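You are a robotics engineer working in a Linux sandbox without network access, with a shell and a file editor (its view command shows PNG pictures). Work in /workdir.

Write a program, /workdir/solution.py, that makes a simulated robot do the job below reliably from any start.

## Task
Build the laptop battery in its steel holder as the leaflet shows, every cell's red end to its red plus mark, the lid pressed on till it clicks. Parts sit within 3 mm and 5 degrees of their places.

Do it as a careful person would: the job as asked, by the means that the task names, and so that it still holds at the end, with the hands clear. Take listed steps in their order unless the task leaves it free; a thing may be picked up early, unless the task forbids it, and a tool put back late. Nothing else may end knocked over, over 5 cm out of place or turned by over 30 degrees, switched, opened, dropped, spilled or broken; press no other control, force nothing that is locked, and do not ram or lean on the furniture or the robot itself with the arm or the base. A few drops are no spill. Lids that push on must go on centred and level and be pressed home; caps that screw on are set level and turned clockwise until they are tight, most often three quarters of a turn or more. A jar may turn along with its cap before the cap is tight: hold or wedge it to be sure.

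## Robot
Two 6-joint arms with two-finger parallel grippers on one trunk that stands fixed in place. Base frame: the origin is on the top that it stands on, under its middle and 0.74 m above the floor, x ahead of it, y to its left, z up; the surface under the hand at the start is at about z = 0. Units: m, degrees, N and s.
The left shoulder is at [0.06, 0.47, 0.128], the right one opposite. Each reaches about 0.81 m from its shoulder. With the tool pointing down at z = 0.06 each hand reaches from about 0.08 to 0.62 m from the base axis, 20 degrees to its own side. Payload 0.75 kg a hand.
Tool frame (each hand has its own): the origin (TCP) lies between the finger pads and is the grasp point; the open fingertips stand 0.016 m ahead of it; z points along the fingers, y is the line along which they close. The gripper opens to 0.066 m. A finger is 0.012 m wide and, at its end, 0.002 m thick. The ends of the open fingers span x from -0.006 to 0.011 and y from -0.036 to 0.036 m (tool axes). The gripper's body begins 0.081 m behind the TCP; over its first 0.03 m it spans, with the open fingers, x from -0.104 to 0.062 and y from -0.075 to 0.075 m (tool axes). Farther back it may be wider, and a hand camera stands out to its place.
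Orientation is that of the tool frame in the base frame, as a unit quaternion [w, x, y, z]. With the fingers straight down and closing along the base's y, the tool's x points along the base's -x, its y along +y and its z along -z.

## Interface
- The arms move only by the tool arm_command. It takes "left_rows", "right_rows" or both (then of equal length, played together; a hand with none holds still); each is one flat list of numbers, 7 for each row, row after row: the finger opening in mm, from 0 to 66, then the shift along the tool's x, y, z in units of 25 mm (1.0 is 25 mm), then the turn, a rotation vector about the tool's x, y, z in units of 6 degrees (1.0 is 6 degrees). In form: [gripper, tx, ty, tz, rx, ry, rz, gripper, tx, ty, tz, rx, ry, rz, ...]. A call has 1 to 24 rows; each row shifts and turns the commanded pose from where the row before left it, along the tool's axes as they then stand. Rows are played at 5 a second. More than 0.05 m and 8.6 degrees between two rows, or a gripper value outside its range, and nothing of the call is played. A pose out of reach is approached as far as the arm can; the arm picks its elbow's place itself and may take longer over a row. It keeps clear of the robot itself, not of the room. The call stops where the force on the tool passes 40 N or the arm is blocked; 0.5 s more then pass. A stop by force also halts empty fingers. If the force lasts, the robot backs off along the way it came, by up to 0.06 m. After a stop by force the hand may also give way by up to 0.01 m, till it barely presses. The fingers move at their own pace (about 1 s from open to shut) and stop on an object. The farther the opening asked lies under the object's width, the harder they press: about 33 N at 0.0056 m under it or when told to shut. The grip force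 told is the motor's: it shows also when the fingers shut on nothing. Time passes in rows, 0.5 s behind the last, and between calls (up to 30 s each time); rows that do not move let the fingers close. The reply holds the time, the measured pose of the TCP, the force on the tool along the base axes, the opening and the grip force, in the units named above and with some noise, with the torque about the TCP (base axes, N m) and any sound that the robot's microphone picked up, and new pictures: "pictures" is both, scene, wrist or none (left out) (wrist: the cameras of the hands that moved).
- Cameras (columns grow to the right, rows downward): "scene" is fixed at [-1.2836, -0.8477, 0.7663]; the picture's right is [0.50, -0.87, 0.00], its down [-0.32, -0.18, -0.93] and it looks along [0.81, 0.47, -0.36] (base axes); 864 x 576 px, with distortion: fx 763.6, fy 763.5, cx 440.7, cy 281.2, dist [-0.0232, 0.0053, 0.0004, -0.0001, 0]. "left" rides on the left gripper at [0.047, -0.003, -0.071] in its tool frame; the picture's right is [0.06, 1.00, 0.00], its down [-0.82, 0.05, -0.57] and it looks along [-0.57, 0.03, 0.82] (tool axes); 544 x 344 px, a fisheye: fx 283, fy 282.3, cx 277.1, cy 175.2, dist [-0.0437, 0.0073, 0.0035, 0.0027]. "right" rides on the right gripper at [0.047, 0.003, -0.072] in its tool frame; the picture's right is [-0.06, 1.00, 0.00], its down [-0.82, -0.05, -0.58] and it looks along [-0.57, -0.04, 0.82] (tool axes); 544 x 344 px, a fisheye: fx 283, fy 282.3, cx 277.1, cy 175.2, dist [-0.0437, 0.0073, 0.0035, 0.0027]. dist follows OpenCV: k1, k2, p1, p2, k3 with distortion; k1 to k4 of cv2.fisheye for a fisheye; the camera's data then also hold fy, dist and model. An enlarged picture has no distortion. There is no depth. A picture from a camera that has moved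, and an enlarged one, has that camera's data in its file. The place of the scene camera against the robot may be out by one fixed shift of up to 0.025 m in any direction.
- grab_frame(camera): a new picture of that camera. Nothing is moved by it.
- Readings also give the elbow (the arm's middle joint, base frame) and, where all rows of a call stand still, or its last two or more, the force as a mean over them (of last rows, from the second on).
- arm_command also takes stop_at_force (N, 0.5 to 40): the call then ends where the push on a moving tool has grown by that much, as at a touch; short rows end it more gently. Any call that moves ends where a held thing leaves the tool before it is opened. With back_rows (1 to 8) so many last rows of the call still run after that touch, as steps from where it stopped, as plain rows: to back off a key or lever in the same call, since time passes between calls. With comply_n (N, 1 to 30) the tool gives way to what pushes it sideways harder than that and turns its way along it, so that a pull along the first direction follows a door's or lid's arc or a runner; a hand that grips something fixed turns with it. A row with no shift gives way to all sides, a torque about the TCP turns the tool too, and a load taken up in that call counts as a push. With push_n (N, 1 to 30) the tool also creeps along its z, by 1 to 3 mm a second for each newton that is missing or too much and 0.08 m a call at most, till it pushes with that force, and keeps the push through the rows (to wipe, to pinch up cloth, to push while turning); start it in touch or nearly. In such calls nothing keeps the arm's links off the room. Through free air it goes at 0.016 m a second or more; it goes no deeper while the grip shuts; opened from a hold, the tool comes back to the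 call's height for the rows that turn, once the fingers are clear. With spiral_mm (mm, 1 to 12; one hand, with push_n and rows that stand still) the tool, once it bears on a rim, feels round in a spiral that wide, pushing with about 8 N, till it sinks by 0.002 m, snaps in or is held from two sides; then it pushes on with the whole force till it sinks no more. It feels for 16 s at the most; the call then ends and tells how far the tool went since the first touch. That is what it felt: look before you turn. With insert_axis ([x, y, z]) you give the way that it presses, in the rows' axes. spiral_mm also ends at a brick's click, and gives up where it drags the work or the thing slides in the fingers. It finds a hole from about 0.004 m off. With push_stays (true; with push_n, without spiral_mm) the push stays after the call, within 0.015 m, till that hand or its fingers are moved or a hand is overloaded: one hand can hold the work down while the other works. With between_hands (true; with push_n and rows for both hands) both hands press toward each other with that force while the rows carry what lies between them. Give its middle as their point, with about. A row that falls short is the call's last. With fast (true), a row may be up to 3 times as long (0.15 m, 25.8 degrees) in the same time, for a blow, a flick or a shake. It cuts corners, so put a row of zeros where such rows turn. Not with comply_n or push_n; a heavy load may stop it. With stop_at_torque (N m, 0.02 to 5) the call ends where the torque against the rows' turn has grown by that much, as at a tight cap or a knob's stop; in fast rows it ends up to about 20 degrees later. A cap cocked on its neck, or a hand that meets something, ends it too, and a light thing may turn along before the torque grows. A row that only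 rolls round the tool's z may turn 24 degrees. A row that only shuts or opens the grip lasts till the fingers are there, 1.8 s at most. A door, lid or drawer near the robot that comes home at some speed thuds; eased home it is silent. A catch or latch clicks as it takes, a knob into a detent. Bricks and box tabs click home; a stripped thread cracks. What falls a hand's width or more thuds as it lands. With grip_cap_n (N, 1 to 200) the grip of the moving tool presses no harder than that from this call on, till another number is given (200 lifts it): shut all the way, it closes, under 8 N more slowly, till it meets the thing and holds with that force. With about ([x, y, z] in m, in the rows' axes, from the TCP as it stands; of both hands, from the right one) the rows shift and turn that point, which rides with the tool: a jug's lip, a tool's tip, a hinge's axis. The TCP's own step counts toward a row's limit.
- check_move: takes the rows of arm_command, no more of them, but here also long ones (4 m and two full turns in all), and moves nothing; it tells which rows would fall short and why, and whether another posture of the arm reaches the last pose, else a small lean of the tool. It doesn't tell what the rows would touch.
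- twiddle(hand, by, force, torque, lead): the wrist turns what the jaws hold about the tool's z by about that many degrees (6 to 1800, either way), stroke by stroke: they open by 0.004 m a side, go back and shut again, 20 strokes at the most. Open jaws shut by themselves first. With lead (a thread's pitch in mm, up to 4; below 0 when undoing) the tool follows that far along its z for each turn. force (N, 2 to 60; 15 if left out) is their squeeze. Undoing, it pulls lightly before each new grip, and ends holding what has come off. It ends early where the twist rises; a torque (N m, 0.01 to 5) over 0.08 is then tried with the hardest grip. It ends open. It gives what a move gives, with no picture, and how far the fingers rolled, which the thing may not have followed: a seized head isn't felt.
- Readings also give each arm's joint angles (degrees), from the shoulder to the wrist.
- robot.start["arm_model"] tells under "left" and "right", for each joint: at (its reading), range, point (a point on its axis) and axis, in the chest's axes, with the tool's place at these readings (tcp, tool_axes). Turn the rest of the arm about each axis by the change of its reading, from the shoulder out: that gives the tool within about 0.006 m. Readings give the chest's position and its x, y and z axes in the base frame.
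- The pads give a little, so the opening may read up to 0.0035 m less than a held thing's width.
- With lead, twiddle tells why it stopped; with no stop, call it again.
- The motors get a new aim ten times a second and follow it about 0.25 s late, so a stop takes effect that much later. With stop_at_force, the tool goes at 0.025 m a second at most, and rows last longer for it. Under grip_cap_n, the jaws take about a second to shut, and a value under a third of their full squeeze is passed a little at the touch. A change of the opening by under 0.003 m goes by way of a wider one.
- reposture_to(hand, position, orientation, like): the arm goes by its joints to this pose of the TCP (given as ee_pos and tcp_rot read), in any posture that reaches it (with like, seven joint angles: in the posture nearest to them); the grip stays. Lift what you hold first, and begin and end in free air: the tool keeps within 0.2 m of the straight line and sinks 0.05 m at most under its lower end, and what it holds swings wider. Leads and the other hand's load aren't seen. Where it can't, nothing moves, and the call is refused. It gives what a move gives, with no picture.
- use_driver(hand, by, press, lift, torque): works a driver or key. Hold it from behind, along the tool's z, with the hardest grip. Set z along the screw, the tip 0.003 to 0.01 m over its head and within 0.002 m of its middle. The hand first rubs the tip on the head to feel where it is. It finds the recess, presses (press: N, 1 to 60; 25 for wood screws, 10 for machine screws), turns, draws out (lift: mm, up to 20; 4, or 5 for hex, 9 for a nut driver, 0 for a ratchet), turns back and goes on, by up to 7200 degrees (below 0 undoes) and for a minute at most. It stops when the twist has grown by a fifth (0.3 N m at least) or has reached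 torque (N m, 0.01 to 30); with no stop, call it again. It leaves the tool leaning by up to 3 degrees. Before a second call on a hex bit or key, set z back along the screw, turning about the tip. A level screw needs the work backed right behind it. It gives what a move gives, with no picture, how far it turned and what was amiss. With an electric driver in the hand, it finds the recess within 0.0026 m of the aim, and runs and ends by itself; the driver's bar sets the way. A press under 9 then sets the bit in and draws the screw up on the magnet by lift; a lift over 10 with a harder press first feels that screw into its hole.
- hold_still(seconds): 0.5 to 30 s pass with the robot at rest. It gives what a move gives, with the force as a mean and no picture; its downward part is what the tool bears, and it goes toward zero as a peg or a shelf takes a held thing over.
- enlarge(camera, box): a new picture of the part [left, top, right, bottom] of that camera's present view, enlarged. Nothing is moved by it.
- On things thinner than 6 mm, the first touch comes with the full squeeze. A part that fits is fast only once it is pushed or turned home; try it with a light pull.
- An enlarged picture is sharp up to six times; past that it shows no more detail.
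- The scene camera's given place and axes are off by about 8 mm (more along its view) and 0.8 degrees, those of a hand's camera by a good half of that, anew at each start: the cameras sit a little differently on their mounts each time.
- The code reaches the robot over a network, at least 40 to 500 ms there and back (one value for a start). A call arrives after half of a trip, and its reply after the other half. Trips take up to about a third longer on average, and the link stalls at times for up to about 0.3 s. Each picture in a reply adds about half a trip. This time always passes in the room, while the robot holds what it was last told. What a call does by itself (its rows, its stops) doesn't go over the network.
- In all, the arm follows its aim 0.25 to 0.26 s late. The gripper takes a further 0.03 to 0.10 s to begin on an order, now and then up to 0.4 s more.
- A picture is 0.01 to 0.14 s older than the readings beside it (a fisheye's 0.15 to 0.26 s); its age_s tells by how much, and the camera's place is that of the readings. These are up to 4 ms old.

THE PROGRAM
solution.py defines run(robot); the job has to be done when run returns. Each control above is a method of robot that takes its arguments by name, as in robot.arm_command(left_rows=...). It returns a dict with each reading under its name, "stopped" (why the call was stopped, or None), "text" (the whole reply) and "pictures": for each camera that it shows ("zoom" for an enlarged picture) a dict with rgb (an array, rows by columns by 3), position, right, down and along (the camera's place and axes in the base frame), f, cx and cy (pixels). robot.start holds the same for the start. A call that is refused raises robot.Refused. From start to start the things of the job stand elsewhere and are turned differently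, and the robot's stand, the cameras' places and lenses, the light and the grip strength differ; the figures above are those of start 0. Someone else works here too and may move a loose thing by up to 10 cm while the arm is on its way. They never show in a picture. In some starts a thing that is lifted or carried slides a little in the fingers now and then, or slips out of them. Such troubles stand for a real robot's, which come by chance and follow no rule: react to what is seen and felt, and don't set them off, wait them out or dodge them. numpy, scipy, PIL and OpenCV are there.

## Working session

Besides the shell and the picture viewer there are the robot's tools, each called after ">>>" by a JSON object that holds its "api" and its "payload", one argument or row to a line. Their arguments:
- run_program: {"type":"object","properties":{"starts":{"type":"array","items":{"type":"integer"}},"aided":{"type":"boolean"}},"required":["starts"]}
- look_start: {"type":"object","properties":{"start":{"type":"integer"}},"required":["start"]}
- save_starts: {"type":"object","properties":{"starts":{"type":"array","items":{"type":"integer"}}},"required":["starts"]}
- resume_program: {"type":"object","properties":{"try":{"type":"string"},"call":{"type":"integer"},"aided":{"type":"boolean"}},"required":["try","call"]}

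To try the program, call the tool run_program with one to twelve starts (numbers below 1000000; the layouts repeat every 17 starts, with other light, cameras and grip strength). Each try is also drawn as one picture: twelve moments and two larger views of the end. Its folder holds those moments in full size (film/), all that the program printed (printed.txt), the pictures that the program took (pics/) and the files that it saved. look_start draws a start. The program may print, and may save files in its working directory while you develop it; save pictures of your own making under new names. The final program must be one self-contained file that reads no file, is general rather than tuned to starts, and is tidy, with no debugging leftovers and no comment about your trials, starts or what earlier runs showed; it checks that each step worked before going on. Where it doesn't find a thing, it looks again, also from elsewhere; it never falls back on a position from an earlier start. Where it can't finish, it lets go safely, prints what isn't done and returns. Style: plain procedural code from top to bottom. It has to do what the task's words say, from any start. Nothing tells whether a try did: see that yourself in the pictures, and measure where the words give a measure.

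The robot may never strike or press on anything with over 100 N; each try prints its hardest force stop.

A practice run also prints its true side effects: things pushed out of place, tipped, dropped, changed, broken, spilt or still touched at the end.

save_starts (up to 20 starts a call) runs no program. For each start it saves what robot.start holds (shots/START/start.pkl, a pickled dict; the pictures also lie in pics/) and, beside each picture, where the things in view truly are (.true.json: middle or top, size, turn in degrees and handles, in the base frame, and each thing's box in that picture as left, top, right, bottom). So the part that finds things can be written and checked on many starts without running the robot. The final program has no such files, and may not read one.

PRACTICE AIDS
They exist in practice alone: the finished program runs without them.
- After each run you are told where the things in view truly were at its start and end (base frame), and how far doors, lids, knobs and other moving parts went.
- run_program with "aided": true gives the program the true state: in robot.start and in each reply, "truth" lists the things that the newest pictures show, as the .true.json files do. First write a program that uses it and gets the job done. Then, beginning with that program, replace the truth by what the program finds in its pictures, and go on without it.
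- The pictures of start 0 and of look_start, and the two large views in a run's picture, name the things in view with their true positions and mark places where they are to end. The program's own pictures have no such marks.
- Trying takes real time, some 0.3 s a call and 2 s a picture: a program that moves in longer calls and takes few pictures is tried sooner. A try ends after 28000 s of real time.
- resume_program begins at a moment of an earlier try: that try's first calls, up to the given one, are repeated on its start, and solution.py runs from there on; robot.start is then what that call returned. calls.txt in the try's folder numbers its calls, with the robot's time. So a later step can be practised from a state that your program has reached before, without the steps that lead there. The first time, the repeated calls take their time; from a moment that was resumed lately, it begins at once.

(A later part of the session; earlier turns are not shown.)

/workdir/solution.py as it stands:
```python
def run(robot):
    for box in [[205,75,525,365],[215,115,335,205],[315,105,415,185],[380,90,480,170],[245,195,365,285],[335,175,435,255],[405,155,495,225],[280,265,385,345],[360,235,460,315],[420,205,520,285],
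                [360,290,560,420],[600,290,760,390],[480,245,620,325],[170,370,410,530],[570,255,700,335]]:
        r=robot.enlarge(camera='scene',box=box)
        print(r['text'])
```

```bash
cd /workdir; ls runs/002_start3 runs/002_start3/pics; cat runs/002_start3/pics/001*.json; cat runs/002_start3/calls.txt | head -3
```

```text
runs/002_start3:
calls.txt
film
film.png
pics
printed.txt
solution.py

runs/002_start3/pics:
000_left.json
000_left.png
000_right.json
000_right.png
000_scene.json
000_scene.png
001_zoom.json
001_zoom.png
002_zoom.json
002_zoom.png
003_zoom.json
003_zoom.png
004_zoom.json
004_zoom.png
005_zoom.json
005_zoom.png
006_zoom.json
006_zoom.png
007_zoom.json
007_zoom.png
008_zoom.json
008_zoom.png
009_zoom.json
009_zoom.png
010_zoom.json
010_zoom.png
011_zoom.json
011_zoom.png
012_zoom.json
012_zoom.png
013_zoom.json
013_zoom.png
014_zoom.json
014_zoom.png
015_zoom.json
015_zoom.png
{"position": [-0.4279, 0.6055, 0.464], "right": [-0.6907, -0.7231, 0.0], "down": [-0.2891, 0.2761, -0.9166], "along": [0.6628, -0.6331, -0.3998], "f": 1511.0, "cx": 582.5, "cy": 409.7, "age_s": 0.078}1 0.1 s enlarge
2 0.3 s enlarge
3 0.5 s enlarge
```

View /workdir/runs/003_start3/pics/000_scene.png

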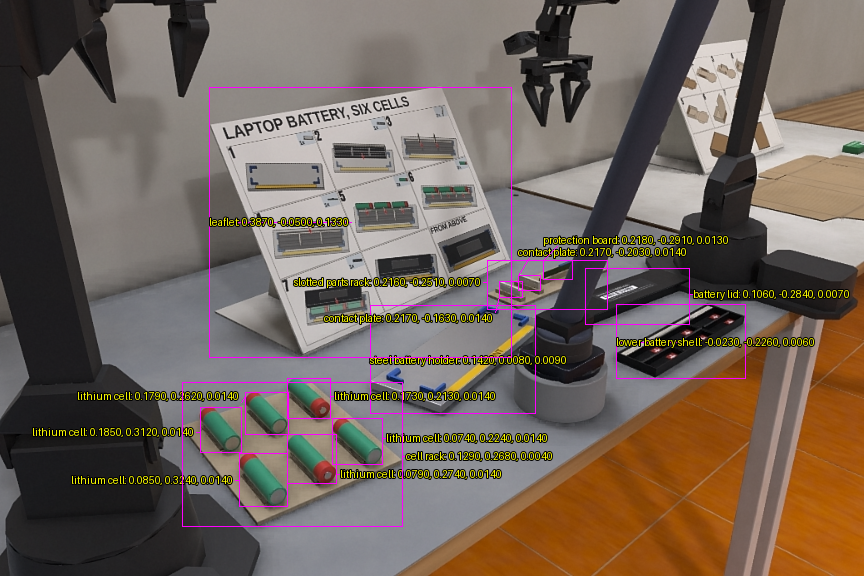

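```bash
cd /workdir; cat > mont.py <<'E'
import sys
from PIL import Image, ImageDraw
def mont(out,files,cols,w):
    ims=[Image.open(f).convert('RGB') for f in files]
    ims=[i.resize((w,int(i.height*w/i.width)),Image.LANCZOS) for i in ims]
    h=max(i.height for i in ims); rows=(len(ims)+cols-1)//cols
    W=Image.new('RGB',(w*cols,h*rows))
    for k,i in enumerate(ims):
        ImageDraw.Draw(i).text((3,3),files[k].split('/')[-1],fill=(255,255,0))
        W.paste(i,((k%cols)*w,(k//cols)*h))
    W.save(out)
if __name__=='__main__':
    mont(sys.argv[1],sys.argv[4:],int(sys.argv[2]),int(sys.argv[3]))
E
p=runs/002_start3/pics; python3 mont.py pics/m2.png 3 600 $p/00[2-9]_zoom.png $p/010_zoom.png; python3 mont.py pics/m3.png 2 800 $p/01[1235]_zoom.png
```

```text
(no output)
```

View /workdir/pics/m2.png

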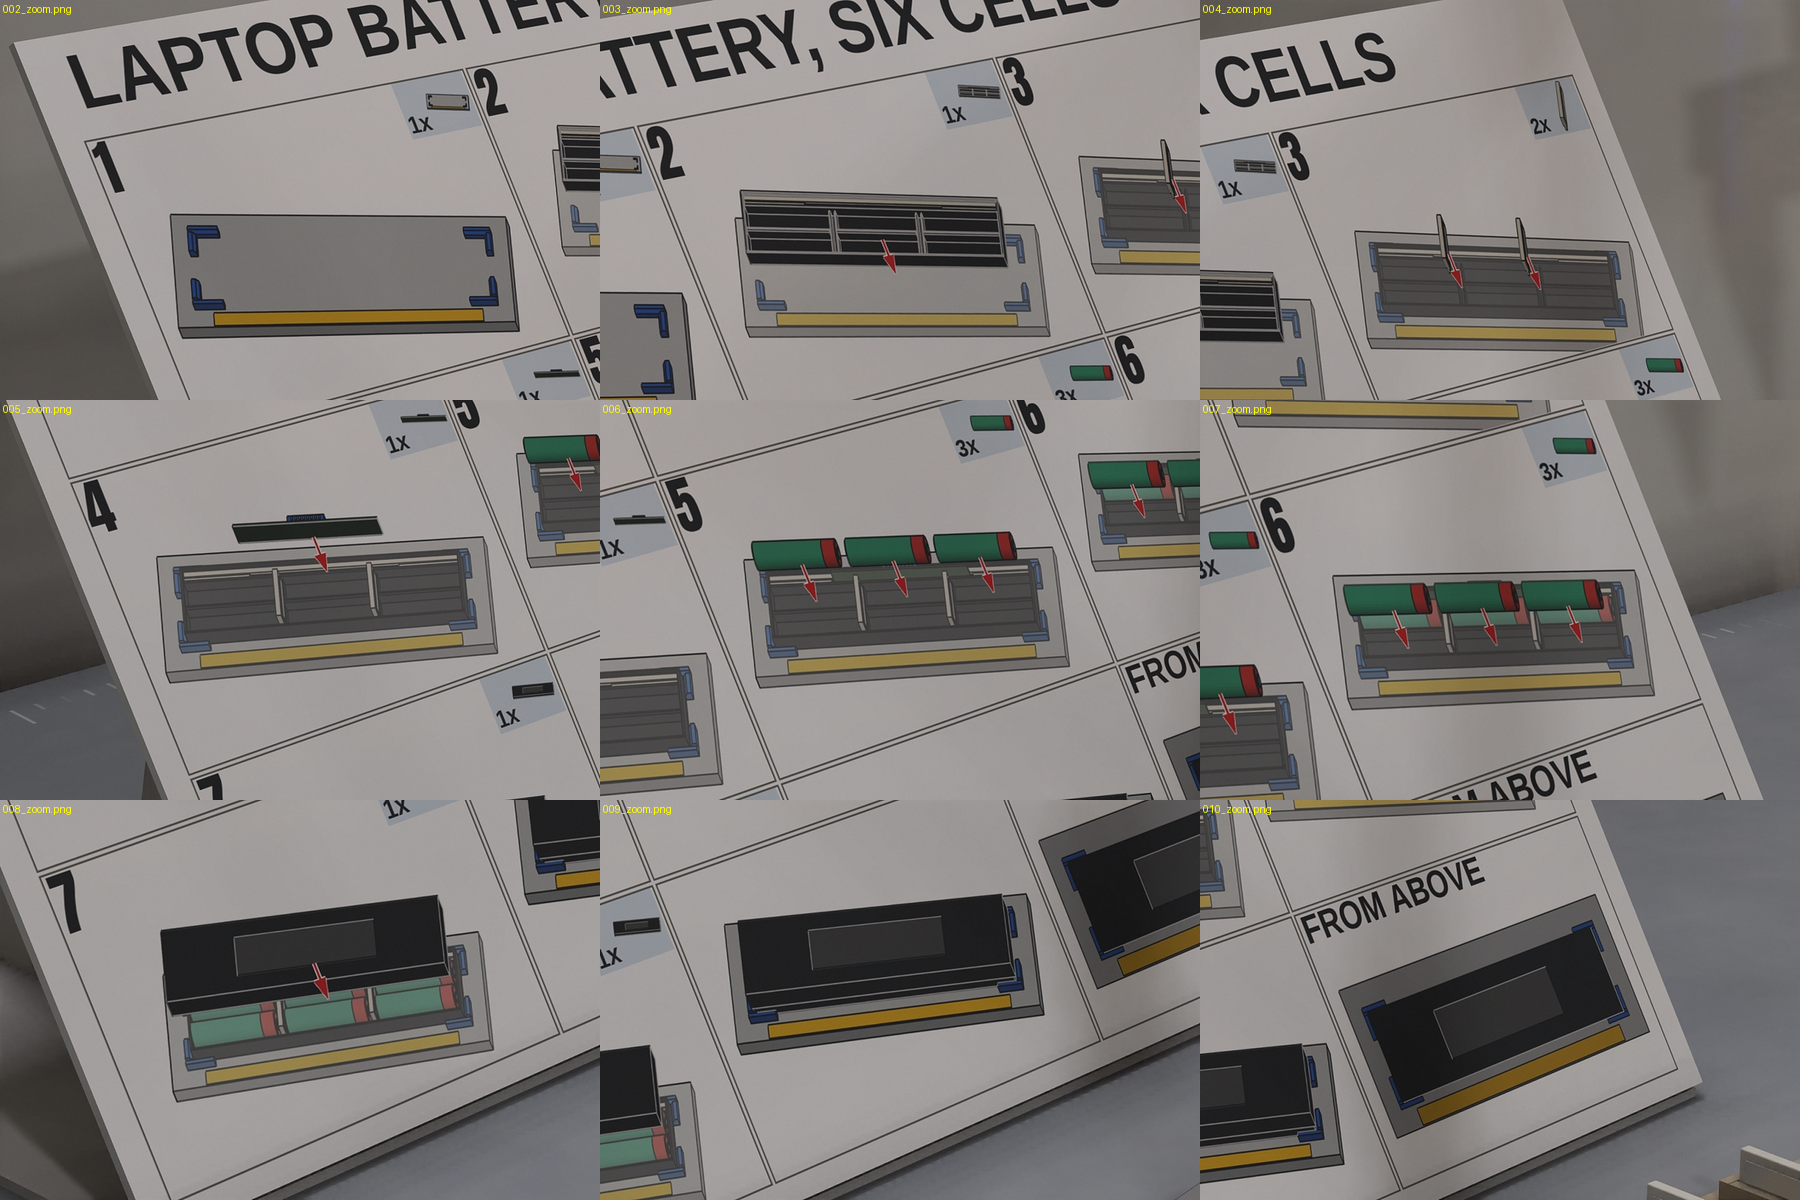

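View /workdir/pics/m3.png

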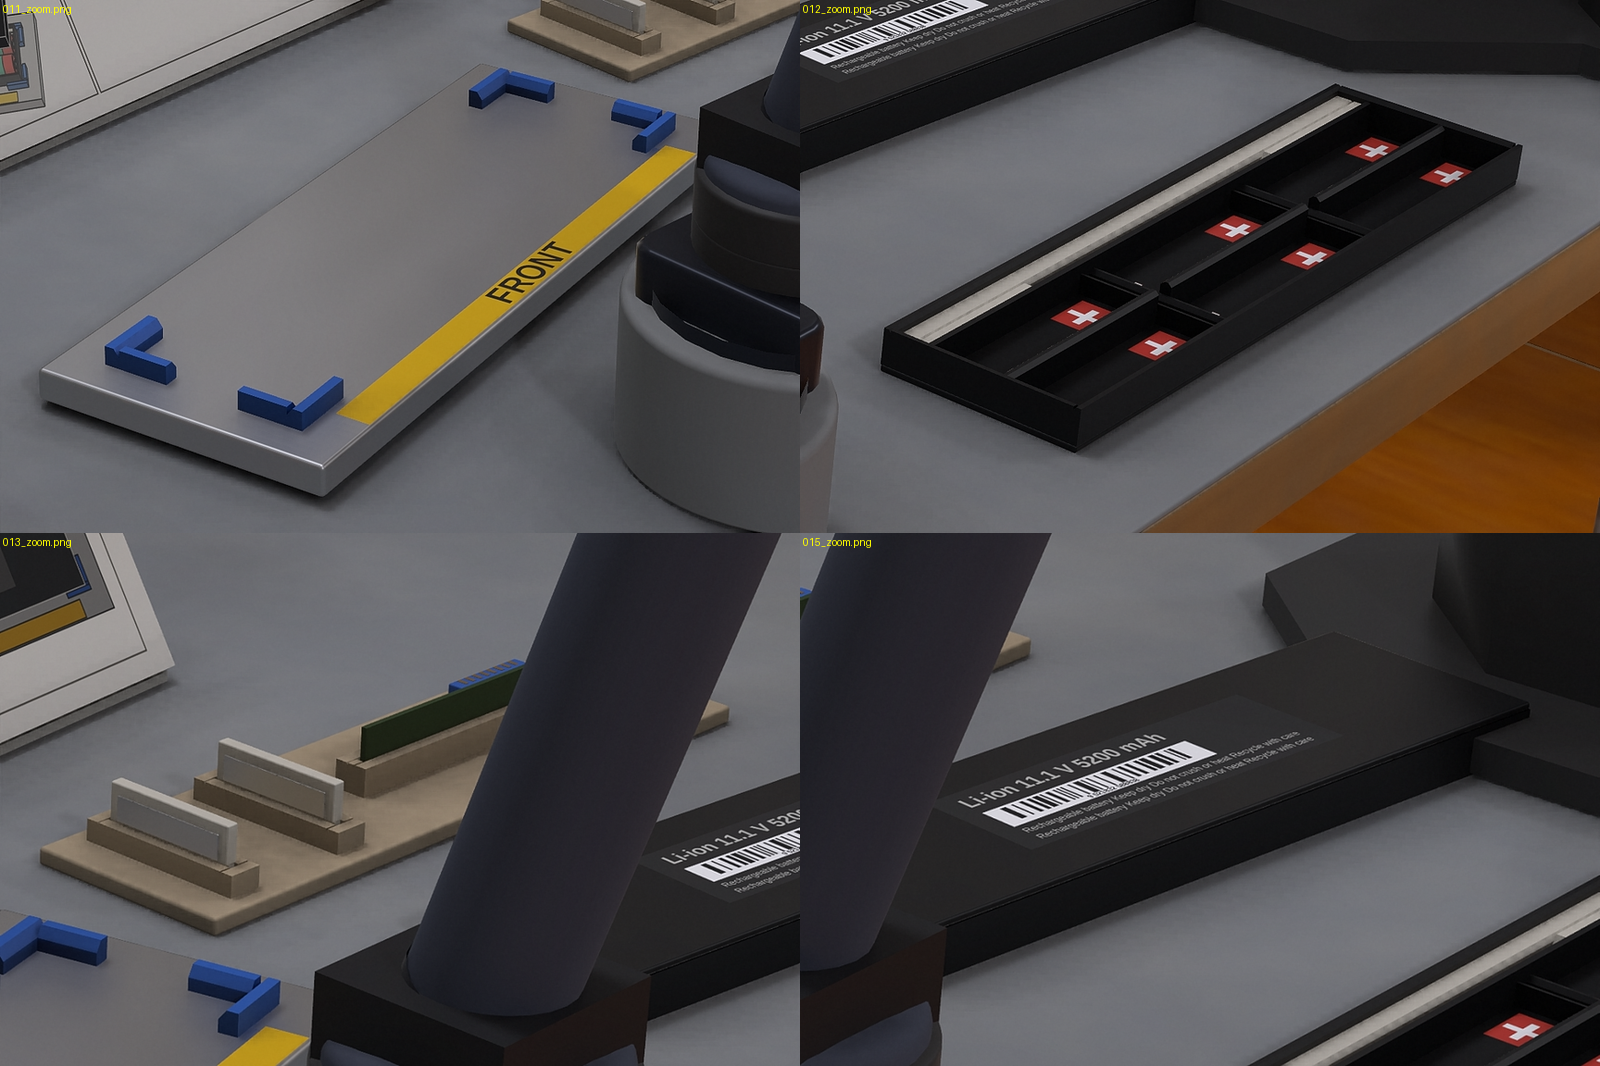

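```bash
cd /workdir; mkdir -p dev; cat > dev/base0.py <<'E'
import numpy as np, pickle, time
from scipy.spatial.transform import Rotation as Rot
def pose_of(r,h):
    T=np.eye(4); w,x,y,z=r[h+'_tcp_rot']; T[:3,:3]=Rot.from_quat([x,y,z,w]).as_matrix(); T[:3,3]=r[h+'_ee_pos']; return T
def down(p,yaw,pitch=0):
    # yaw: heading in which the camera looks (tool -x)
    T=np.eye(4); T[:3,:3]=Rot.from_euler('z',yaw,degrees=True).as_matrix()@np.diag([-1.,1,-1])@Rot.from_euler('y',pitch,degrees=True).as_matrix(); T[:3,3]=p; return T
def rows_between(A,B,g,step=0.03,turn=8):
    rv=Rot.from_matrix(A[:3,:3].T@B[:3,:3]).as_rotvec()
    n=max(1,int(np.ceil(np.linalg.norm(B[:3,3]-A[:3,3])/step)),int(np.ceil(np.degrees(np.linalg.norm(rv))/turn)))
    out=[];R=A[:3,:3]
    for i in range(n):
        out.append([g,*(R.T@(B[:3,3]-A[:3,3])/n/0.025),*(np.degrees(rv)/n/6)])
        R=R@Rot.from_rotvec(rv/n).as_matrix()
    return out
def err(A,B):
    return np.round((A[:3,3]-B[:3,3])*1000,1),np.round(np.degrees(Rot.from_matrix(A[:3,:3]@B[:3,:3].T).as_rotvec()),2)
E
cat dev/base0.py - > solution.py <<'E'
def run(robot):
    h='right'
    r=robot.start; C=pose_of(r,h)
    def go(B,g=66,**k):
        nonlocal C,r
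        rows=rows_between(C,B,g)
        for i in range(0,len(rows),24):
            r=robot.arm_command(**{h+'_rows':[float(v) for w in rows[i:i+24] for v in w]},**k)
        C=B
        print(r['time_s'],np.round(B[:3,3],4),*err(pose_of(r,h),B),r['stopped'],r[h+'_contact_force'],r[h+'_joint angles'])
    go(down([0.25,-0.3,0.2],45)); print(r['text']); print(r.keys())
    go(C);go(C);go(C)
    go(down([0.14,-0.08,0.15],90))
    go(C);go(C)
    for d in [(1,0,0)]*6+[(-1,0,0)]*8+[(0,1,0)]*6+[(0,-1,0)]*8+[(0,0,1)]*8+[(0,0,-1)]*8:
        B=C.copy();B[:3,3]+=np.array(d)*0.001;go(B)
    go(C,pictures='both')
    for box in ([0,0,544,344],[136,86,408,258],[200,100,300,200],[100,100,444,150]):
        z=robot.enlarge(camera=h,box=box);print(z['text'],{k:(v if k!='rgb' else v.shape) for k,v in z['pictures']['zoom'].items()}, z.keys())
    print(z.get('truth'))
    print(robot.check_move(right_rows=[66,0,0,1,0,0,0]))
E
```

```text
(no output)
```

>>> {"api": "run_program", "payload": {
  "starts": [3],
  "aided": true
}}

```text
start 3: the program ran to its end; ended at 47 s after 57 calls; force stops 0; side effects: none; picture: runs/004_start3/film.png
truly, at the start (base frame, m): steel battery holder middle [0.142, 0.008, 0.009], turned -76.0 degrees; lower battery shell middle [-0.023, -0.226, 0.006], turned -91.0 degrees; contact plate middle [0.217, -0.163, 0.014], turned -91.0 degrees; contact plate middle [0.217, -0.203, 0.014], turned -91.0 degrees; protection board middle [0.218, -0.291, 0.013], turned -91.0 degrees; lithium cell middle [0.085, 0.324, 0.014], turned -7.0 degrees; lithium cell middle [0.079, 0.274, 0.014], turned 173.0 degrees; lithium cell middle [0.074, 0.224, 0.014], turned -7.0 degrees; lithium cell middle [0.185, 0.312, 0.014], turned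 -7.0 degrees; lithium cell middle [0.179, 0.262, 0.014], turned -7.0 degrees; lithium cell middle [0.173, 0.213, 0.014], turned 173.0 degrees; battery lid middle [0.106, -0.284, 0.007], turned -96.0 degrees; slotted parts rack middle [0.216, -0.251, 0.007], turned -91.0 degrees; cell rack middle [0.129, 0.268, 0.004], turned -97.0 degrees; leaflet middle [0.387, -0.05, 0.133], turned -85.0 degrees
truly, at the end (base frame, m): steel battery holder middle [0.142, 0.008, 0.009], turned -76.0 degrees; lower battery shell middle [-0.023, -0.226, 0.006], turned -91.0 degrees; contact plate middle [0.217, -0.163, 0.014], turned -91.0 degrees; contact plate middle [0.217, -0.203, 0.014], turned -91.0 degrees; protection board middle [0.218, -0.291, 0.013], turned -91.0 degrees; lithium cell middle [0.085, 0.324, 0.014], turned -7.0 degrees; lithium cell middle [0.079, 0.274, 0.014], turned 173.0 degrees; lithium cell middle [0.074, 0.224, 0.014], turned -7.0 degrees; lithium cell middle [0.185, 0.312, 0.014], turned -7.0 degrees; lithium cell middle [0.179, 0.262, 0.014], turned -7.0 degrees; lithium cell middle [0.173, 0.213, 0.014], turned 173.0 degrees; battery lid middle [0.106, -0.284, 0.007], turned -96.0 degrees; slotted parts rack middle [0.216, -0.251, 0.007], turned -91.0 degrees; leaflet middle [0.387, -0.05, 0.133], turned -85.0 degrees; cell rack middle [0.129, 0.268, 0.004], turned -97.0 degrees
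: [0.42, 0.193, 0.265], 'yaw': -85.0, 'tilt': 0, 'foot_top_z': [0.0, 0.265]}, {'name': 'cell rack', 'centre': [0.129, 0.268, 0.004], 'size': [0.15, 0.184, 0.008], 'yaw': -97.0, 'tilt': 0, 'foot_top_z': [0.0, 0.008]}]
{'stopped': None, 'text': 'every row is in reach', 'every row is in reach': '', 'truth': [{'name': 'steel battery holder', 'centre': [0.142, 0.008, 0.009], 'size': [0.25, 0.096, 0.018], 'yaw': -76.0, 'tilt': 0, 'foot_top_z': [0.0, 0.018]}, {'name': 'lower battery shell', 'centre': [-0.023, -0.226, 0.006], 'size': [0.214, 0.055, 0.012], 'yaw': -91.0, 'tilt': 0, 'foot_top_z': [0.0, 0.012]}, {'name': 'contact plate', 'centre': [0.217, -0.163, 0.014], 'size': [0.004, 0.04, 0.017], 'yaw': -91.0, 'tilt': 0, 'foot_top_z': [0.005, 0.022]}, {'name': 'contact plate', 'centre': [0.217, -0.203, 0.014], 'size': [0.004, 0.04, 0.017], 'yaw': -91.0, 'tilt': 0, 'foot_top_z': [0.005, 0.022]}, {'name': 'protection board', 'centre': [0.218, -0.291, 0.013], 'size': [0.11, 0.006, 0.017], 'yaw': -91.0, 'tilt': 1, 'foot_top_z': [0.005, 0.022]}, {'name': 'lithium cell', 'centre': [0.085, 0.324, 0.014], 'size': [0.065, 0.018, 0.018], 'yaw': -7.0, 'tilt': 0, 'foot_top_z': [0.005, 0.023]}, {'name': 'lithium cell', 'centre': [0.079, 0.274, 0.014], 'size': [0.065, 0.018, 0.018], 'yaw': 173.0, 'tilt': 0, 'foot_top_z': [0.005, 0.023]}, {'name': 'lithium cell', 'centre': [0.074, 0.224, 0.014], 'size': [0.065, 0.018, 0.018], 'yaw': -7.0, 'tilt': 0, 'foot_top_z': [0.005, 0.023]}, {'name': 'lithium cell', 'centre': [0.185, 0.312, 0.014], 'size': [0.065, 0.018, 0.018], 'yaw': -7.0, 'tilt': 0, 'foot_top_z': [0.005, 0.023]}, {'name': 'lithium cell', 'centre': [0.179, 0.262, 0.014], 'size': [0.065, 0.018, 0.018], 'yaw': -7.0, 'tilt': 0, 'foot_top_z': [0.005, 0.023]}, {'name': 'lithium cell', 'centre':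 [0.173, 0.213, 0.014], 'size': [0.065, 0.018, 0.018], 'yaw': 173.0, 'tilt': 0, 'foot_top_z': [0.005, 0.023]}, {'name': 'battery lid', 'centre': [0.106, -0.284, 0.007], 'size': [0.218, 0.059, 0.014], 'yaw': -96.0, 'tilt': 0, 'foot_top_z': [0.0, 0.014]}, {'name': 'slotted parts rack', 'centre': [0.216, -0.251, 0.007], 'size': [0.21, 0.06, 0.013], 'yaw': -91.0, 'tilt': 0, 'foot_top_z': [0.0, 0.013]}, {'name': 'leaflet', 'centre': [0.387, -0.05, 0.133], 'size': [0.42, 0.193, 0.265], 'yaw': -85.0, 'tilt': 0, 'foot_top_z': [0.0, 0.265]}, {'name': 'cell rack', 'centre': [0.129, 0.268, 0.004], 'size': [0.15, 0.184, 0.008], 'yaw': -97.0, 'tilt': 0, 'foot_top_z': [0.0, 0.008]}], 'pictures': {}}
```

```bash
cd /workdir; cut -c1-420 runs/004_start3/printed.txt; ls runs/004_start3/pics
```

```text
2.2 [ 0.25 -0.3   0.2 ] [ 0.5 -0.9  1. ] [-0.38 -0.28 -0.23] None [1.2, 2.2, 0.8] [42.0, -19.3, 0.0, 115.1, -0.5, 84.4, -2.7]
time_s: 2.2
left_ee_pos: [0.307, 0.2848, 0.3392]
left_tcp_rot: [-0.008, 0.001, 1.0, 0.005]
left_contact_force: [-0.1, -0.5, -0.2]
left_wrist_torque: [0.01, -0.02, 0.0]
left_opening: 0.066
left_grip_force: 0.1
left_joint angles: [36.8, -5.2, 0.0, 74.3, 0.1, 111.9, 36.7]
left_elbow: [0.0859, 0.4508, 0.4319]
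right_ee_pos: [0.2505, -0.3009, 0.201]
right_tcp_rot: [0.001, -0.381, 0.925, -0.004]
right_contact_force: [1.2, 2.2, 0.8]
right_wrist_torque: [0.01, -0.01, 0.05]
right_opening: 0.066
right_grip_force: 0.1
right_joint angles: [42.0, -19.3, 0.0, 115.1, -0.5, 84.4, -2.7]
right_elbow: [0.0281, -0.4991, 0.431]
right joints allow a turn about the tool's z of: [170.0, -170.0]
chest position: [-0.0, 0.0001, 0.1279]
chest axes: [[1.0, 0.0, 0.0], [0.0, 1.0, 0.0], [0.0, 0.0, 1.0]]
dict_keys(['stopped', 'text', 'time_s', 'left_ee_pos', 'left_tcp_rot', 'left_contact_force', 'left_wrist_torque', 'left_opening', 'left_grip_force', 'left_joint angles', 'left_elbow', 'right_ee_pos', 'right_tcp_rot', 'right_contact_force', 'right_wrist_torque', 'right_opening', 'right_grip_force', 'right_joint angles', 'right_elbow', "right joints allow a turn about the tool's z of", 'chest position', 'chest axes', '
3.1 [ 0.25 -0.3   0.2 ] [ 0.4 -1.   1. ] [-0.49 -0.33 -0.33] None [0.9, 0.9, 0.8] [42.1, -19.4, 0.0, 115.1, -0.6, 84.4, -2.7]
3.9 [ 0.25 -0.3   0.2 ] [ 0.3 -1.1  0.9] [-0.49 -0.32 -0.23] None [1.9, 1.2, 1.3] [42.1, -19.4, 0.0, 115.2, -0.6, 84.4, -2.7]
4.7 [ 0.25 -0.3   0.2 ] [ 0.2 -1.1  0.8] [-0.49 -0.32 -0.23] None [1.2, 0.0, -0.1] [42.1, -19.4, 0.0, 115.2, -0.6, 84.4, -2.7]
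7.2 [ 0.14 -0.08  0.15] [ 2.1 -5.5 -5.2] [-1.46 -0.81 -0.97] None [-0.5, -2.7, -0.7] [78.5, 9.0, 0.0, 94.6, -1.1, 77.6, -10.5]
8.0 [ 0.14 -0.08  0.15] [ 2.4 -4.8 -5.4] [-1.38 -0.89 -0.81] None [-0.7, -2.7, -0.8] [78.5, 9.1, 0.0, 94.5, -1.1, 77.6, -10.5]
8.8 [ 0.14 -0.08  0.15] [ 2.4 -4.7 -5.2] [-1.38 -0.89 -0.81] None [-1.0, -2.6, 0.0] [78.5, 9.1, 0.0, 94.4, -1.1, 77.6, -10.5]
9.6 [ 0.141 -0.08   0.15 ] [ 1.4 -4.7 -5.2] [-1.38 -0.89 -0.65] None [-0.2, -2.3, -1.3] [78.5, 9.2, 0.0, 94.4, -1.1, 77.7, -10.6]
10.4 [ 0.142 -0.08   0.15 ] [ 0.3 -4.3 -5.1] [-1.46 -0.81 -0.16] None [-0.9, -2.4, -1.2] [78.5, 9.2, 0.0, 94.3, -1.1, 77.7, -11.1]
11.3 [ 0.143 -0.08   0.15 ] [-0.7 -3.7 -5.3] [-1.3  -0.65  0.  ] None [-2.5, -2.1, -0.5] [78.4, 9.3, 0.0, 94.2, -1.0, 77.7, -11.4]
12.1 [ 0.144 -0.08   0.15 ] [-0.9 -3.7 -6.2] [-1.46 -0.65  0.  ] None [-0.6, -1.8, -0.3] [78.3, 9.5, 0.0, 94.1, -1.0, 77.7, -11.5]
12.9 [ 0.145 -0.08   0.15 ] [-1.5 -3.5 -6.2] [-1.38 -0.57  0.  ] None [-0.7, -2.8, -0.4] [78.3, 9.5, 0.0, 94.1, -0.9, 77.7, -11.5]
13.8 [ 0.146 -0.08   0.15 ] [-1.4 -3.6 -6.1] [-1.38 -0.57 -0.16] None [-1.1, -2.2, -1.2] [78.1, 9.5, 0.0, 94.0, -0.9, 77.7, -11.7]
14.6 [ 0.145 -0.08   0.15 ] [-0.3 -3.5 -6. ] [-1.38 -0.57 -0.16] None [-0.6, -1.8, 0.0] [78.1, 9.5, 0.0, 94.0, -0.9, 77.7, -11.7]
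15.4 [ 0.144 -0.08   0.15 ] [ 0.8 -3.4 -5.9] [-1.38 -0.57 -0.16] None [-1.1, -2.1, -0.2] [78.1, 9.5, 0.0, 94.0, -0.9, 77.7, -11.7]
16.2 [ 0.143 -0.08   0.15 ] [ 1.8 -3.3 -5.8] [-1.38 -0.57 -0.16] None [0.5, 0.2, -0.9] [78.1, 9.5, 0.0, 94.0, -0.9, 77.7, -11.7]
17.1 [ 0.142 -0.08   0.15 ] [ 2.8 -3.2 -5.8] [-1.3  -0.65 -0.16] None [-0.1, -1.3, 0.9] [78.1, 9.5, 0.0, 94.0, -0.9, 77.7, -11.7]
17.9 [ 0.141 -0.08   0.15 ] [ 3.8 -2.8 -5.5] [-1.3  -0.65 -0.16] None [0.1, -1.3, -0.5] [78.1, 9.5, 0.0, 93.9, -0.9, 77.7, -11.7]
18.7 [ 0.14 -0.08  0.15] [ 4.6 -2.6 -5.5] [-1.22 -0.73  0.  ] None [0.4, -0.2, 0.4] [78.1, 9.5, 0.0, 93.9, -0.9, 77.6, -11.7]
19.5 [ 0.139 -0.08   0.15 ] [ 4.  -2.3 -5.7] [-1.22 -0.73  0.  ] None [0.3, 0.5, 0.3] [78.4, 9.5, 0.0, 93.9, -0.9, 77.6, -11.5]
20.4 [ 0.138 -0.08   0.15 ] [ 4.5 -2.  -5.7] [-1.22 -0.73  0.  ] None [0.3, 0.4, 0.4] [78.5, 9.5, 0.0, 93.9, -0.9, 77.6, -11.3]
21.2 [ 0.138 -0.079  0.15 ] [ 4.4 -3.  -5.7] [-1.22 -0.73  0.  ] None [-0.5, -1.5, -0.8] [78.5, 9.6, 0.0, 93.9, -0.9, 77.6, -11.3]
22.0 [ 0.138 -0.078  0.15 ] [ 4.3 -3.9 -5.7] [-1.22 -0.73  0.  ] None [0.2, -1.1, 0.8] [78.5, 9.6, 0.0, 93.9, -0.9, 77.6, -11.3]
22.8 [ 0.138 -0.077  0.15 ] [ 4.  -4.8 -5.9] [-1.22 -0.73  0.  ] None [-0.4, -3.2, -1.3] [78.5, 9.6, 0.0, 93.9, -0.9, 77.6, -11.3]
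23.7 [ 0.138 -0.076  0.15 ] [ 3.9 -5.5 -6.5] [-1.3  -0.65  0.  ] None [-0.5, -2.8, -0.3] [78.6, 9.8, 0.0, 93.8, -0.9, 77.6, -11.3]
24.5 [ 0.138 -0.075  0.15 ] [ 4.  -4.6 -6.1] [-1.3  -0.65  0.  ] None [-0.2, -3.2, -0.5] [78.6, 10.0, 0.0, 93.4, -0.9, 77.7, -11.2]
25.3 [ 0.138 -0.074  0.15 ] [ 4.1 -4.2 -6.1] [-1.3  -0.65  0.  ] None [0.4, -1.3, -0.4] [78.6, 10.3, 0.0, 92.9, -0.9, 77.9, -11.2]
26.2 [ 0.138 -0.075  0.15 ] [ 4.1 -3.  -6.1] [-1.3  -0.65  0.  ] None [-0.1, -0.5, 0.2] [78.6, 10.4, 0.0, 92.9, -0.9, 77.9, -11.2]
27.0 [ 0.138 -0.076  0.15 ] [ 4.  -1.8 -6.2] [-1.22 -0.73  0.  ] None [0.0, -0.4, -0.7] [78.6, 10.4, 0.0, 92.9, -0.9, 77.8, -11.2]
27.9 [ 0.138 -0.077  0.15 ] [ 4.1 -0.4 -6.1] [-1.13 -0.65  0.  ] None [0.0, 1.5, 0.1] [78.6, 10.4, 0.0, 92.9, -0.9, 77.7, -11.2]
28.7 [ 0.138 -0.078  0.15 ] [ 3.9 -0.2 -7.2] [-1.22 -0.57  0.  ] None [0.5, 1.5, -0.3] [78.6, 10.4, 0.0, 93.2, -0.9, 77.6, -11.2]
29.6 [ 0.138 -0.079  0.15 ] [ 3.8  0.5 -7.5] [-1.3  -0.65  0.  ] None [0.6, 2.5, 0.8] [78.6, 10.3, 0.0, 93.2, -0.9, 77.6, -11.2]
30.4 [ 0.138 -0.08   0.15 ] [ 3.4  0.4 -8.7] [-1.54 -0.57  0.  ] None [0.8, 2.3, 0.7] [78.6, 10.3, 0.0, 93.5, -0.9, 77.6, -11.2]
31.2 [ 0.138 -0.081  0.15 ] [ 3.4  0.5 -8.3] [-1.54 -0.57  0.  ] None [0.1, 3.6, 0.2] [78.6, 10.1, 0.0, 93.7, -0.9, 77.6, -11.2]
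32.0 [ 0.138 -0.082  0.15 ] [ 3.1  0.3 -9. ] [-1.54 -0.57  0.  ] None [0.7, 2.5, -1.1] [78.6, 10.0, 0.0, 94.0, -0.9, 77.5, -11.2]
33.0 [ 0.138 -0.082  0.151] [  3.    0.2 -10. ] [-1.54 -0.57  0.  ] None [0.5, 2.8, 0.0] [78.6, 10.0, 0.0, 94.0, -0.9, 77.5, -11.2]
33.8 [ 0.138 -0.082  0.152] [  3.   -0.7 -10.3] [-1.78 -0.49  0.  ] None [0.3, 1.1, -0.7] [78.6, 9.9, 0.0, 94.0, -0.9, 77.8, -11.2]
34.7 [ 0.138 -0.082  0.153] [  2.8  -1.2 -10.8] [-1.78 -0.49  0.  ] None [-0.3, 1.4, -0.9] [78.6, 9.8, 0.0, 94.0, -0.9, 77.9, -11.2]
35.5 [ 0.138 -0.082  0.154] [  2.7  -1.7 -11.7] [-1.94 -0.49  0.  ] None [1.0, 0.8, -0.5] [78.6, 9.8, 0.0, 94.0, -0.9, 78.0, -11.2]
36.3 [ 0.138 -0.082  0.155] [  2.5  -2.3 -11.9] [-1.94 -0.49  0.  ] None [1.1, 1.9, -0.5] [78.6, 9.7, 0.0, 94.0, -0.9, 78.2, -11.2]
37.1 [ 0.138 -0.082  0.156] [  2.5  -2.7 -12.8] [-2.11 -0.49  0.  ] None [0.3, 0.7, -0.5] [78.7, 9.7, 0.0, 94.0, -0.9, 78.3, -11.2]
38.0 [ 0.138 -0.082  0.157] [  2.2  -3.7 -13.3] [-2.19 -0.41  0.  ] None [-0.8, 0.2, -0.6] [78.7, 9.6, 0.0, 94.0, -0.9, 78.6, -11.2]
38.8 [ 0.138 -0.082  0.158] [  2.1  -3.8 -14.1] [-2.35 -0.41  0.  ] None [0.4, -0.3, -0.9] [78.7, 9.6, 0.0, 94.0, -0.9, 78.6, -11.2]
39.6 [ 0.138 -0.082  0.157] [  2.1  -3.7 -12.8] [-2.35 -0.41  0.  ] None [-0.6, 0.4, -0.4] [78.7, 9.6, 0.0, 94.0, -0.9, 78.7, -11.2]
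40.4 [ 0.138 -0.082  0.156] [  2.2  -3.3 -11.4] [-2.19 -0.41  0.  ] None [-0.1, 0.8, -1.1] [78.7, 9.5, 0.0, 93.9, -0.9, 78.6, -11.2]
41.2 [ 0.138 -0.082  0.155] [  2.3  -2.8 -10.3] [-1.94 -0.49  0.  ] None [0.0, 0.5, 0.1] [78.7, 9.5, 0.0, 93.9, -0.9, 78.5, -11.2]
42.1 [ 0.138 -0.082  0.154] [ 2.6 -2.2 -9.3] [-1.78 -0.49  0.  ] None [-0.1, 1.6, 0.5] [78.7, 9.5, 0.0, 93.9, -0.9, 78.3, -11.2]
42.9 [ 0.138 -0.082  0.153] [ 2.8 -1.5 -8.3] [-1.54 -0.57  0.  ] None [0.0, 2.2, 0.3] [78.7, 9.5, 0.0, 93.9, -0.9, 78.1, -11.2]
43.7 [ 0.138 -0.082  0.152] [ 2.7 -1.5 -7.3] [-1.54 -0.57  0.  ] None [-0.7, 1.9, 1.2] [78.7, 9.5, 0.0, 93.9, -0.9, 78.0, -11.2]
44.6 [ 0.138 -0.082  0.151] [ 2.7 -0.4 -6.5] [-1.3  -0.65  0.  ] None [0.4, 1.9, 1.0] [78.7, 9.5, 0.0, 94.0, -0.9, 77.7, -11.2]
45.4 [ 0.138 -0.082  0.15 ] [ 2.7 -0.5 -6.4] [-1.22 -0.57  0.  ] None [1.1, 1.8, 0.4] [78.7, 9.5, 0.0, 94.2, -0.9, 77.4, -11.2]
46.2 [ 0.138 -0.082  0.15 ] [ 2.6 -0.6 -6.5] [-1.22 -0.57  0.  ] None [0.3, 1.6, 0.1] [78.7, 9.5, 0.0, 94.2, -0.9, 77.4, -11.2]
0.45 times; it has an f, cx and cy of its own {'position': array([ 0.1369, -0.1293,  0.2163]), 'right': array([-0.998 ,  0.061 , -0.0119]), 'down': array([0.044 , 0.8289, 0.5577]), 'along': array([ 0.0438,  0.5561, -0.83  ]), 'f': 126.9, 'cx': 271.8, 'cy': 271.8, 'age_s': 0.188, 'rgb': (544, 544, 3)} dict_keys(['stopped', 'text', '0.45 times; it has an f, cx and cy of its own', 'truth', 'pictures'])
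1.74 times; it has an f, cx and cy of its own {'position': array([ 0.1369, -0.1293,  0.2163]), 'right': array([-0.998 ,  0.061 , -0.0119]), 'down': array([0.044 , 0.8289, 0.5576]), 'along': array([ 0.0438,  0.5561, -0.83  ]), 'f': 493.2, 'cx': 284.1, 'cy': 278.7, 'age_s': 0.181, 'rgb': (544, 544, 3)} dict_keys(['stopped', 'text', '1.74 times; it has an f, cx and cy of its own', 'truth', 'pictures'])
5.16 times; it has an f, cx and cy of its own {'position': array([ 0.1369, -0.1293,  0.2163]), 'right': array([-0.998 ,  0.061 , -0.0119]), 'down': array([0.044 , 0.8289, 0.5576]), 'along': array([ 0.0438,  0.556 , -0.83  ]), 'f': 1460.6, 'cx': 421.5, 'cy': 411.4, 'age_s': 0.17, 'rgb': (544, 544, 3)} dict_keys(['stopped', 'text', '5.16 times; it has an f, cx and cy of its own', 'truth', 'pictures'])
1.31 times; it has an f, cx and cy of its own {'position': array([ 0.1369, -0.1294,  0.2162]), 'right': array([-0.998 ,  0.061 , -0.0118]), 'down': array([0.0441, 0.8289, 0.5575]), 'along': array([ 0.0438,  0.556 , -0.8301]), 'f': 370.2, 'cx': 282.8, 'cy': 348.6, 'age_s': 0.193, 'rgb': (544, 544, 3)} dict_keys(['stopped', 'text', '1.31 times; it has an f, cx and cy of its own', 'truth', 'pictures'])
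[{'name': 'steel battery holder', 'centre': [0.142, 0.008, 0.009], 'size': [0.25, 0.096, 0.018], 'yaw': -76.0, 'tilt': 0, 'foot_top_z': [0.0, 0.018]}, {'name': 'lower battery shell', 'centre': [-0.023, -0.226, 0.006], 'size': [0.214, 0.055, 0.012], 'yaw': -91.0, 'tilt': 0, 'foot_top_z': [0.0, 0.012]}, {'name': 'contact plate', 'centre': [0.217, -0.163, 0.014], 'size': [0.004, 0.04, 0.017], 'yaw': -91.0, 'tilt': 0, 'f
{'stopped': None, 'text': 'every row is in reach', 'every row is in reach': '', 'truth': [{'name': 'steel battery holder', 'centre': [0.142, 0.008, 0.009], 'size': [0.25, 0.096, 0.018], 'yaw': -76.0, 'tilt': 0, 'foot_top_z': [0.0, 0.018]}, {'name': 'lower battery shell', 'centre': [-0.023, -0.226, 0.006], 'size': [0.214, 0.055, 0.012], 'yaw': -91.0, 'tilt': 0, 'foot_top_z': [0.0, 0.012]}, {'name': 'contact plate', 'c
000_left.json
000_left.png
000_right.json
000_right.png
000_scene.json
000_scene.png
059_right.json
059_right.png
059_scene.json
059_scene.png
060_zoom.json
060_zoom.png
061_zoom.json
061_zoom.png
062_zoom.json
062_zoom.png
063_zoom.json
063_zoom.png
```

View /workdir/runs/004_start3/film.png

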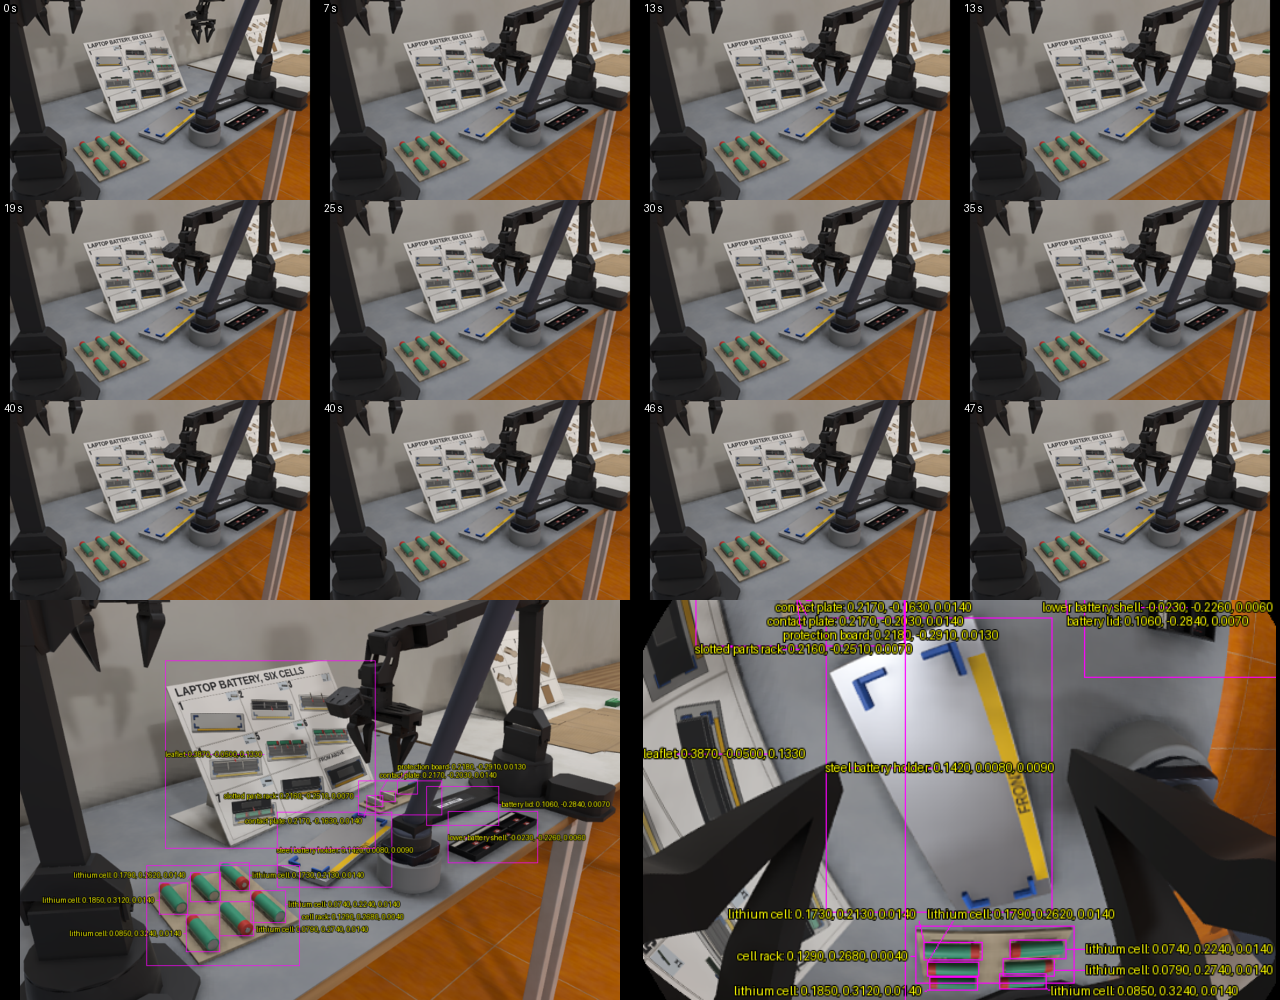

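```bash
cd /workdir; cat dev/base0.py - > solution.py <<'E'
def run(robot):
    r=robot.start; C={h:pose_of(r,h) for h in ('left','right')}
    def go(h,B,g=66,**k):
        nonlocal r
        rows=rows_between(C[h],B,g)
        for i in range(0,len(rows),24):
            r=robot.arm_command(**{h+'_rows':[float(v) for w in rows[i:i+24] for v in w]},**k)
        C[h]=B
        print(r['time_s'],np.round(B[:3,3],4),*err(pose_of(r,h),B),r['stopped'],r[h+'_contact_force'],r[h+'_joint angles'])
    def shots(h,boxes):
        robot.hold_still(seconds=0.5)
        robot.grab_frame(camera=h)
        for b in boxes: robot.enlarge(camera=h,box=b)
    h='right'
    B=[[190,0,370,180],[190,150,370,330]]
    go(h,down([0.25,-0.3,0.2],45))
    go(h,down([0.216,-0.29,0.09],90)); shots(h,B)
    go(h,down([0.216,-0.19,0.06],90)); shots(h,B)
    go(h,down([0.216,-0.19,0.06],0)); shots(h,B)
    go(h,down([0.216,-0.29,0.08],0)); shots(h,B)
    go(h,down([0.106,-0.3,0.12],90)); shots(h,B)
    go(h,down([-0.023,-0.26,0.12],90)); shots(h,B)
    go(h,down([-0.023,-0.28,0.055],90)); shots(h,B)
    go(h,down([-0.023,-0.226,0.055],90)); shots(h,B)
    go(h,down([-0.023,-0.226,0.08],180)); shots(h,B)
    go(h,down([-0.023,-0.26,0.055],180)); shots(h,B)
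    go(h,down([0.14,-0.26,0.12],90))
    go(h,down([0.16,-0.07,0.06],104)); shots(h,B)
    for g in (66,40,20,5,0):
        go(h,down([0.14,0.0,0.06],104),g);go(h,down([0.14,0.0,0.06],104),g); shots(h,[[140,60,410,330]] if g>30 else [[220,110,340,230]])
        print(r['right_opening'],r['right_grip_force'])
E
```

```text
(no output)
```

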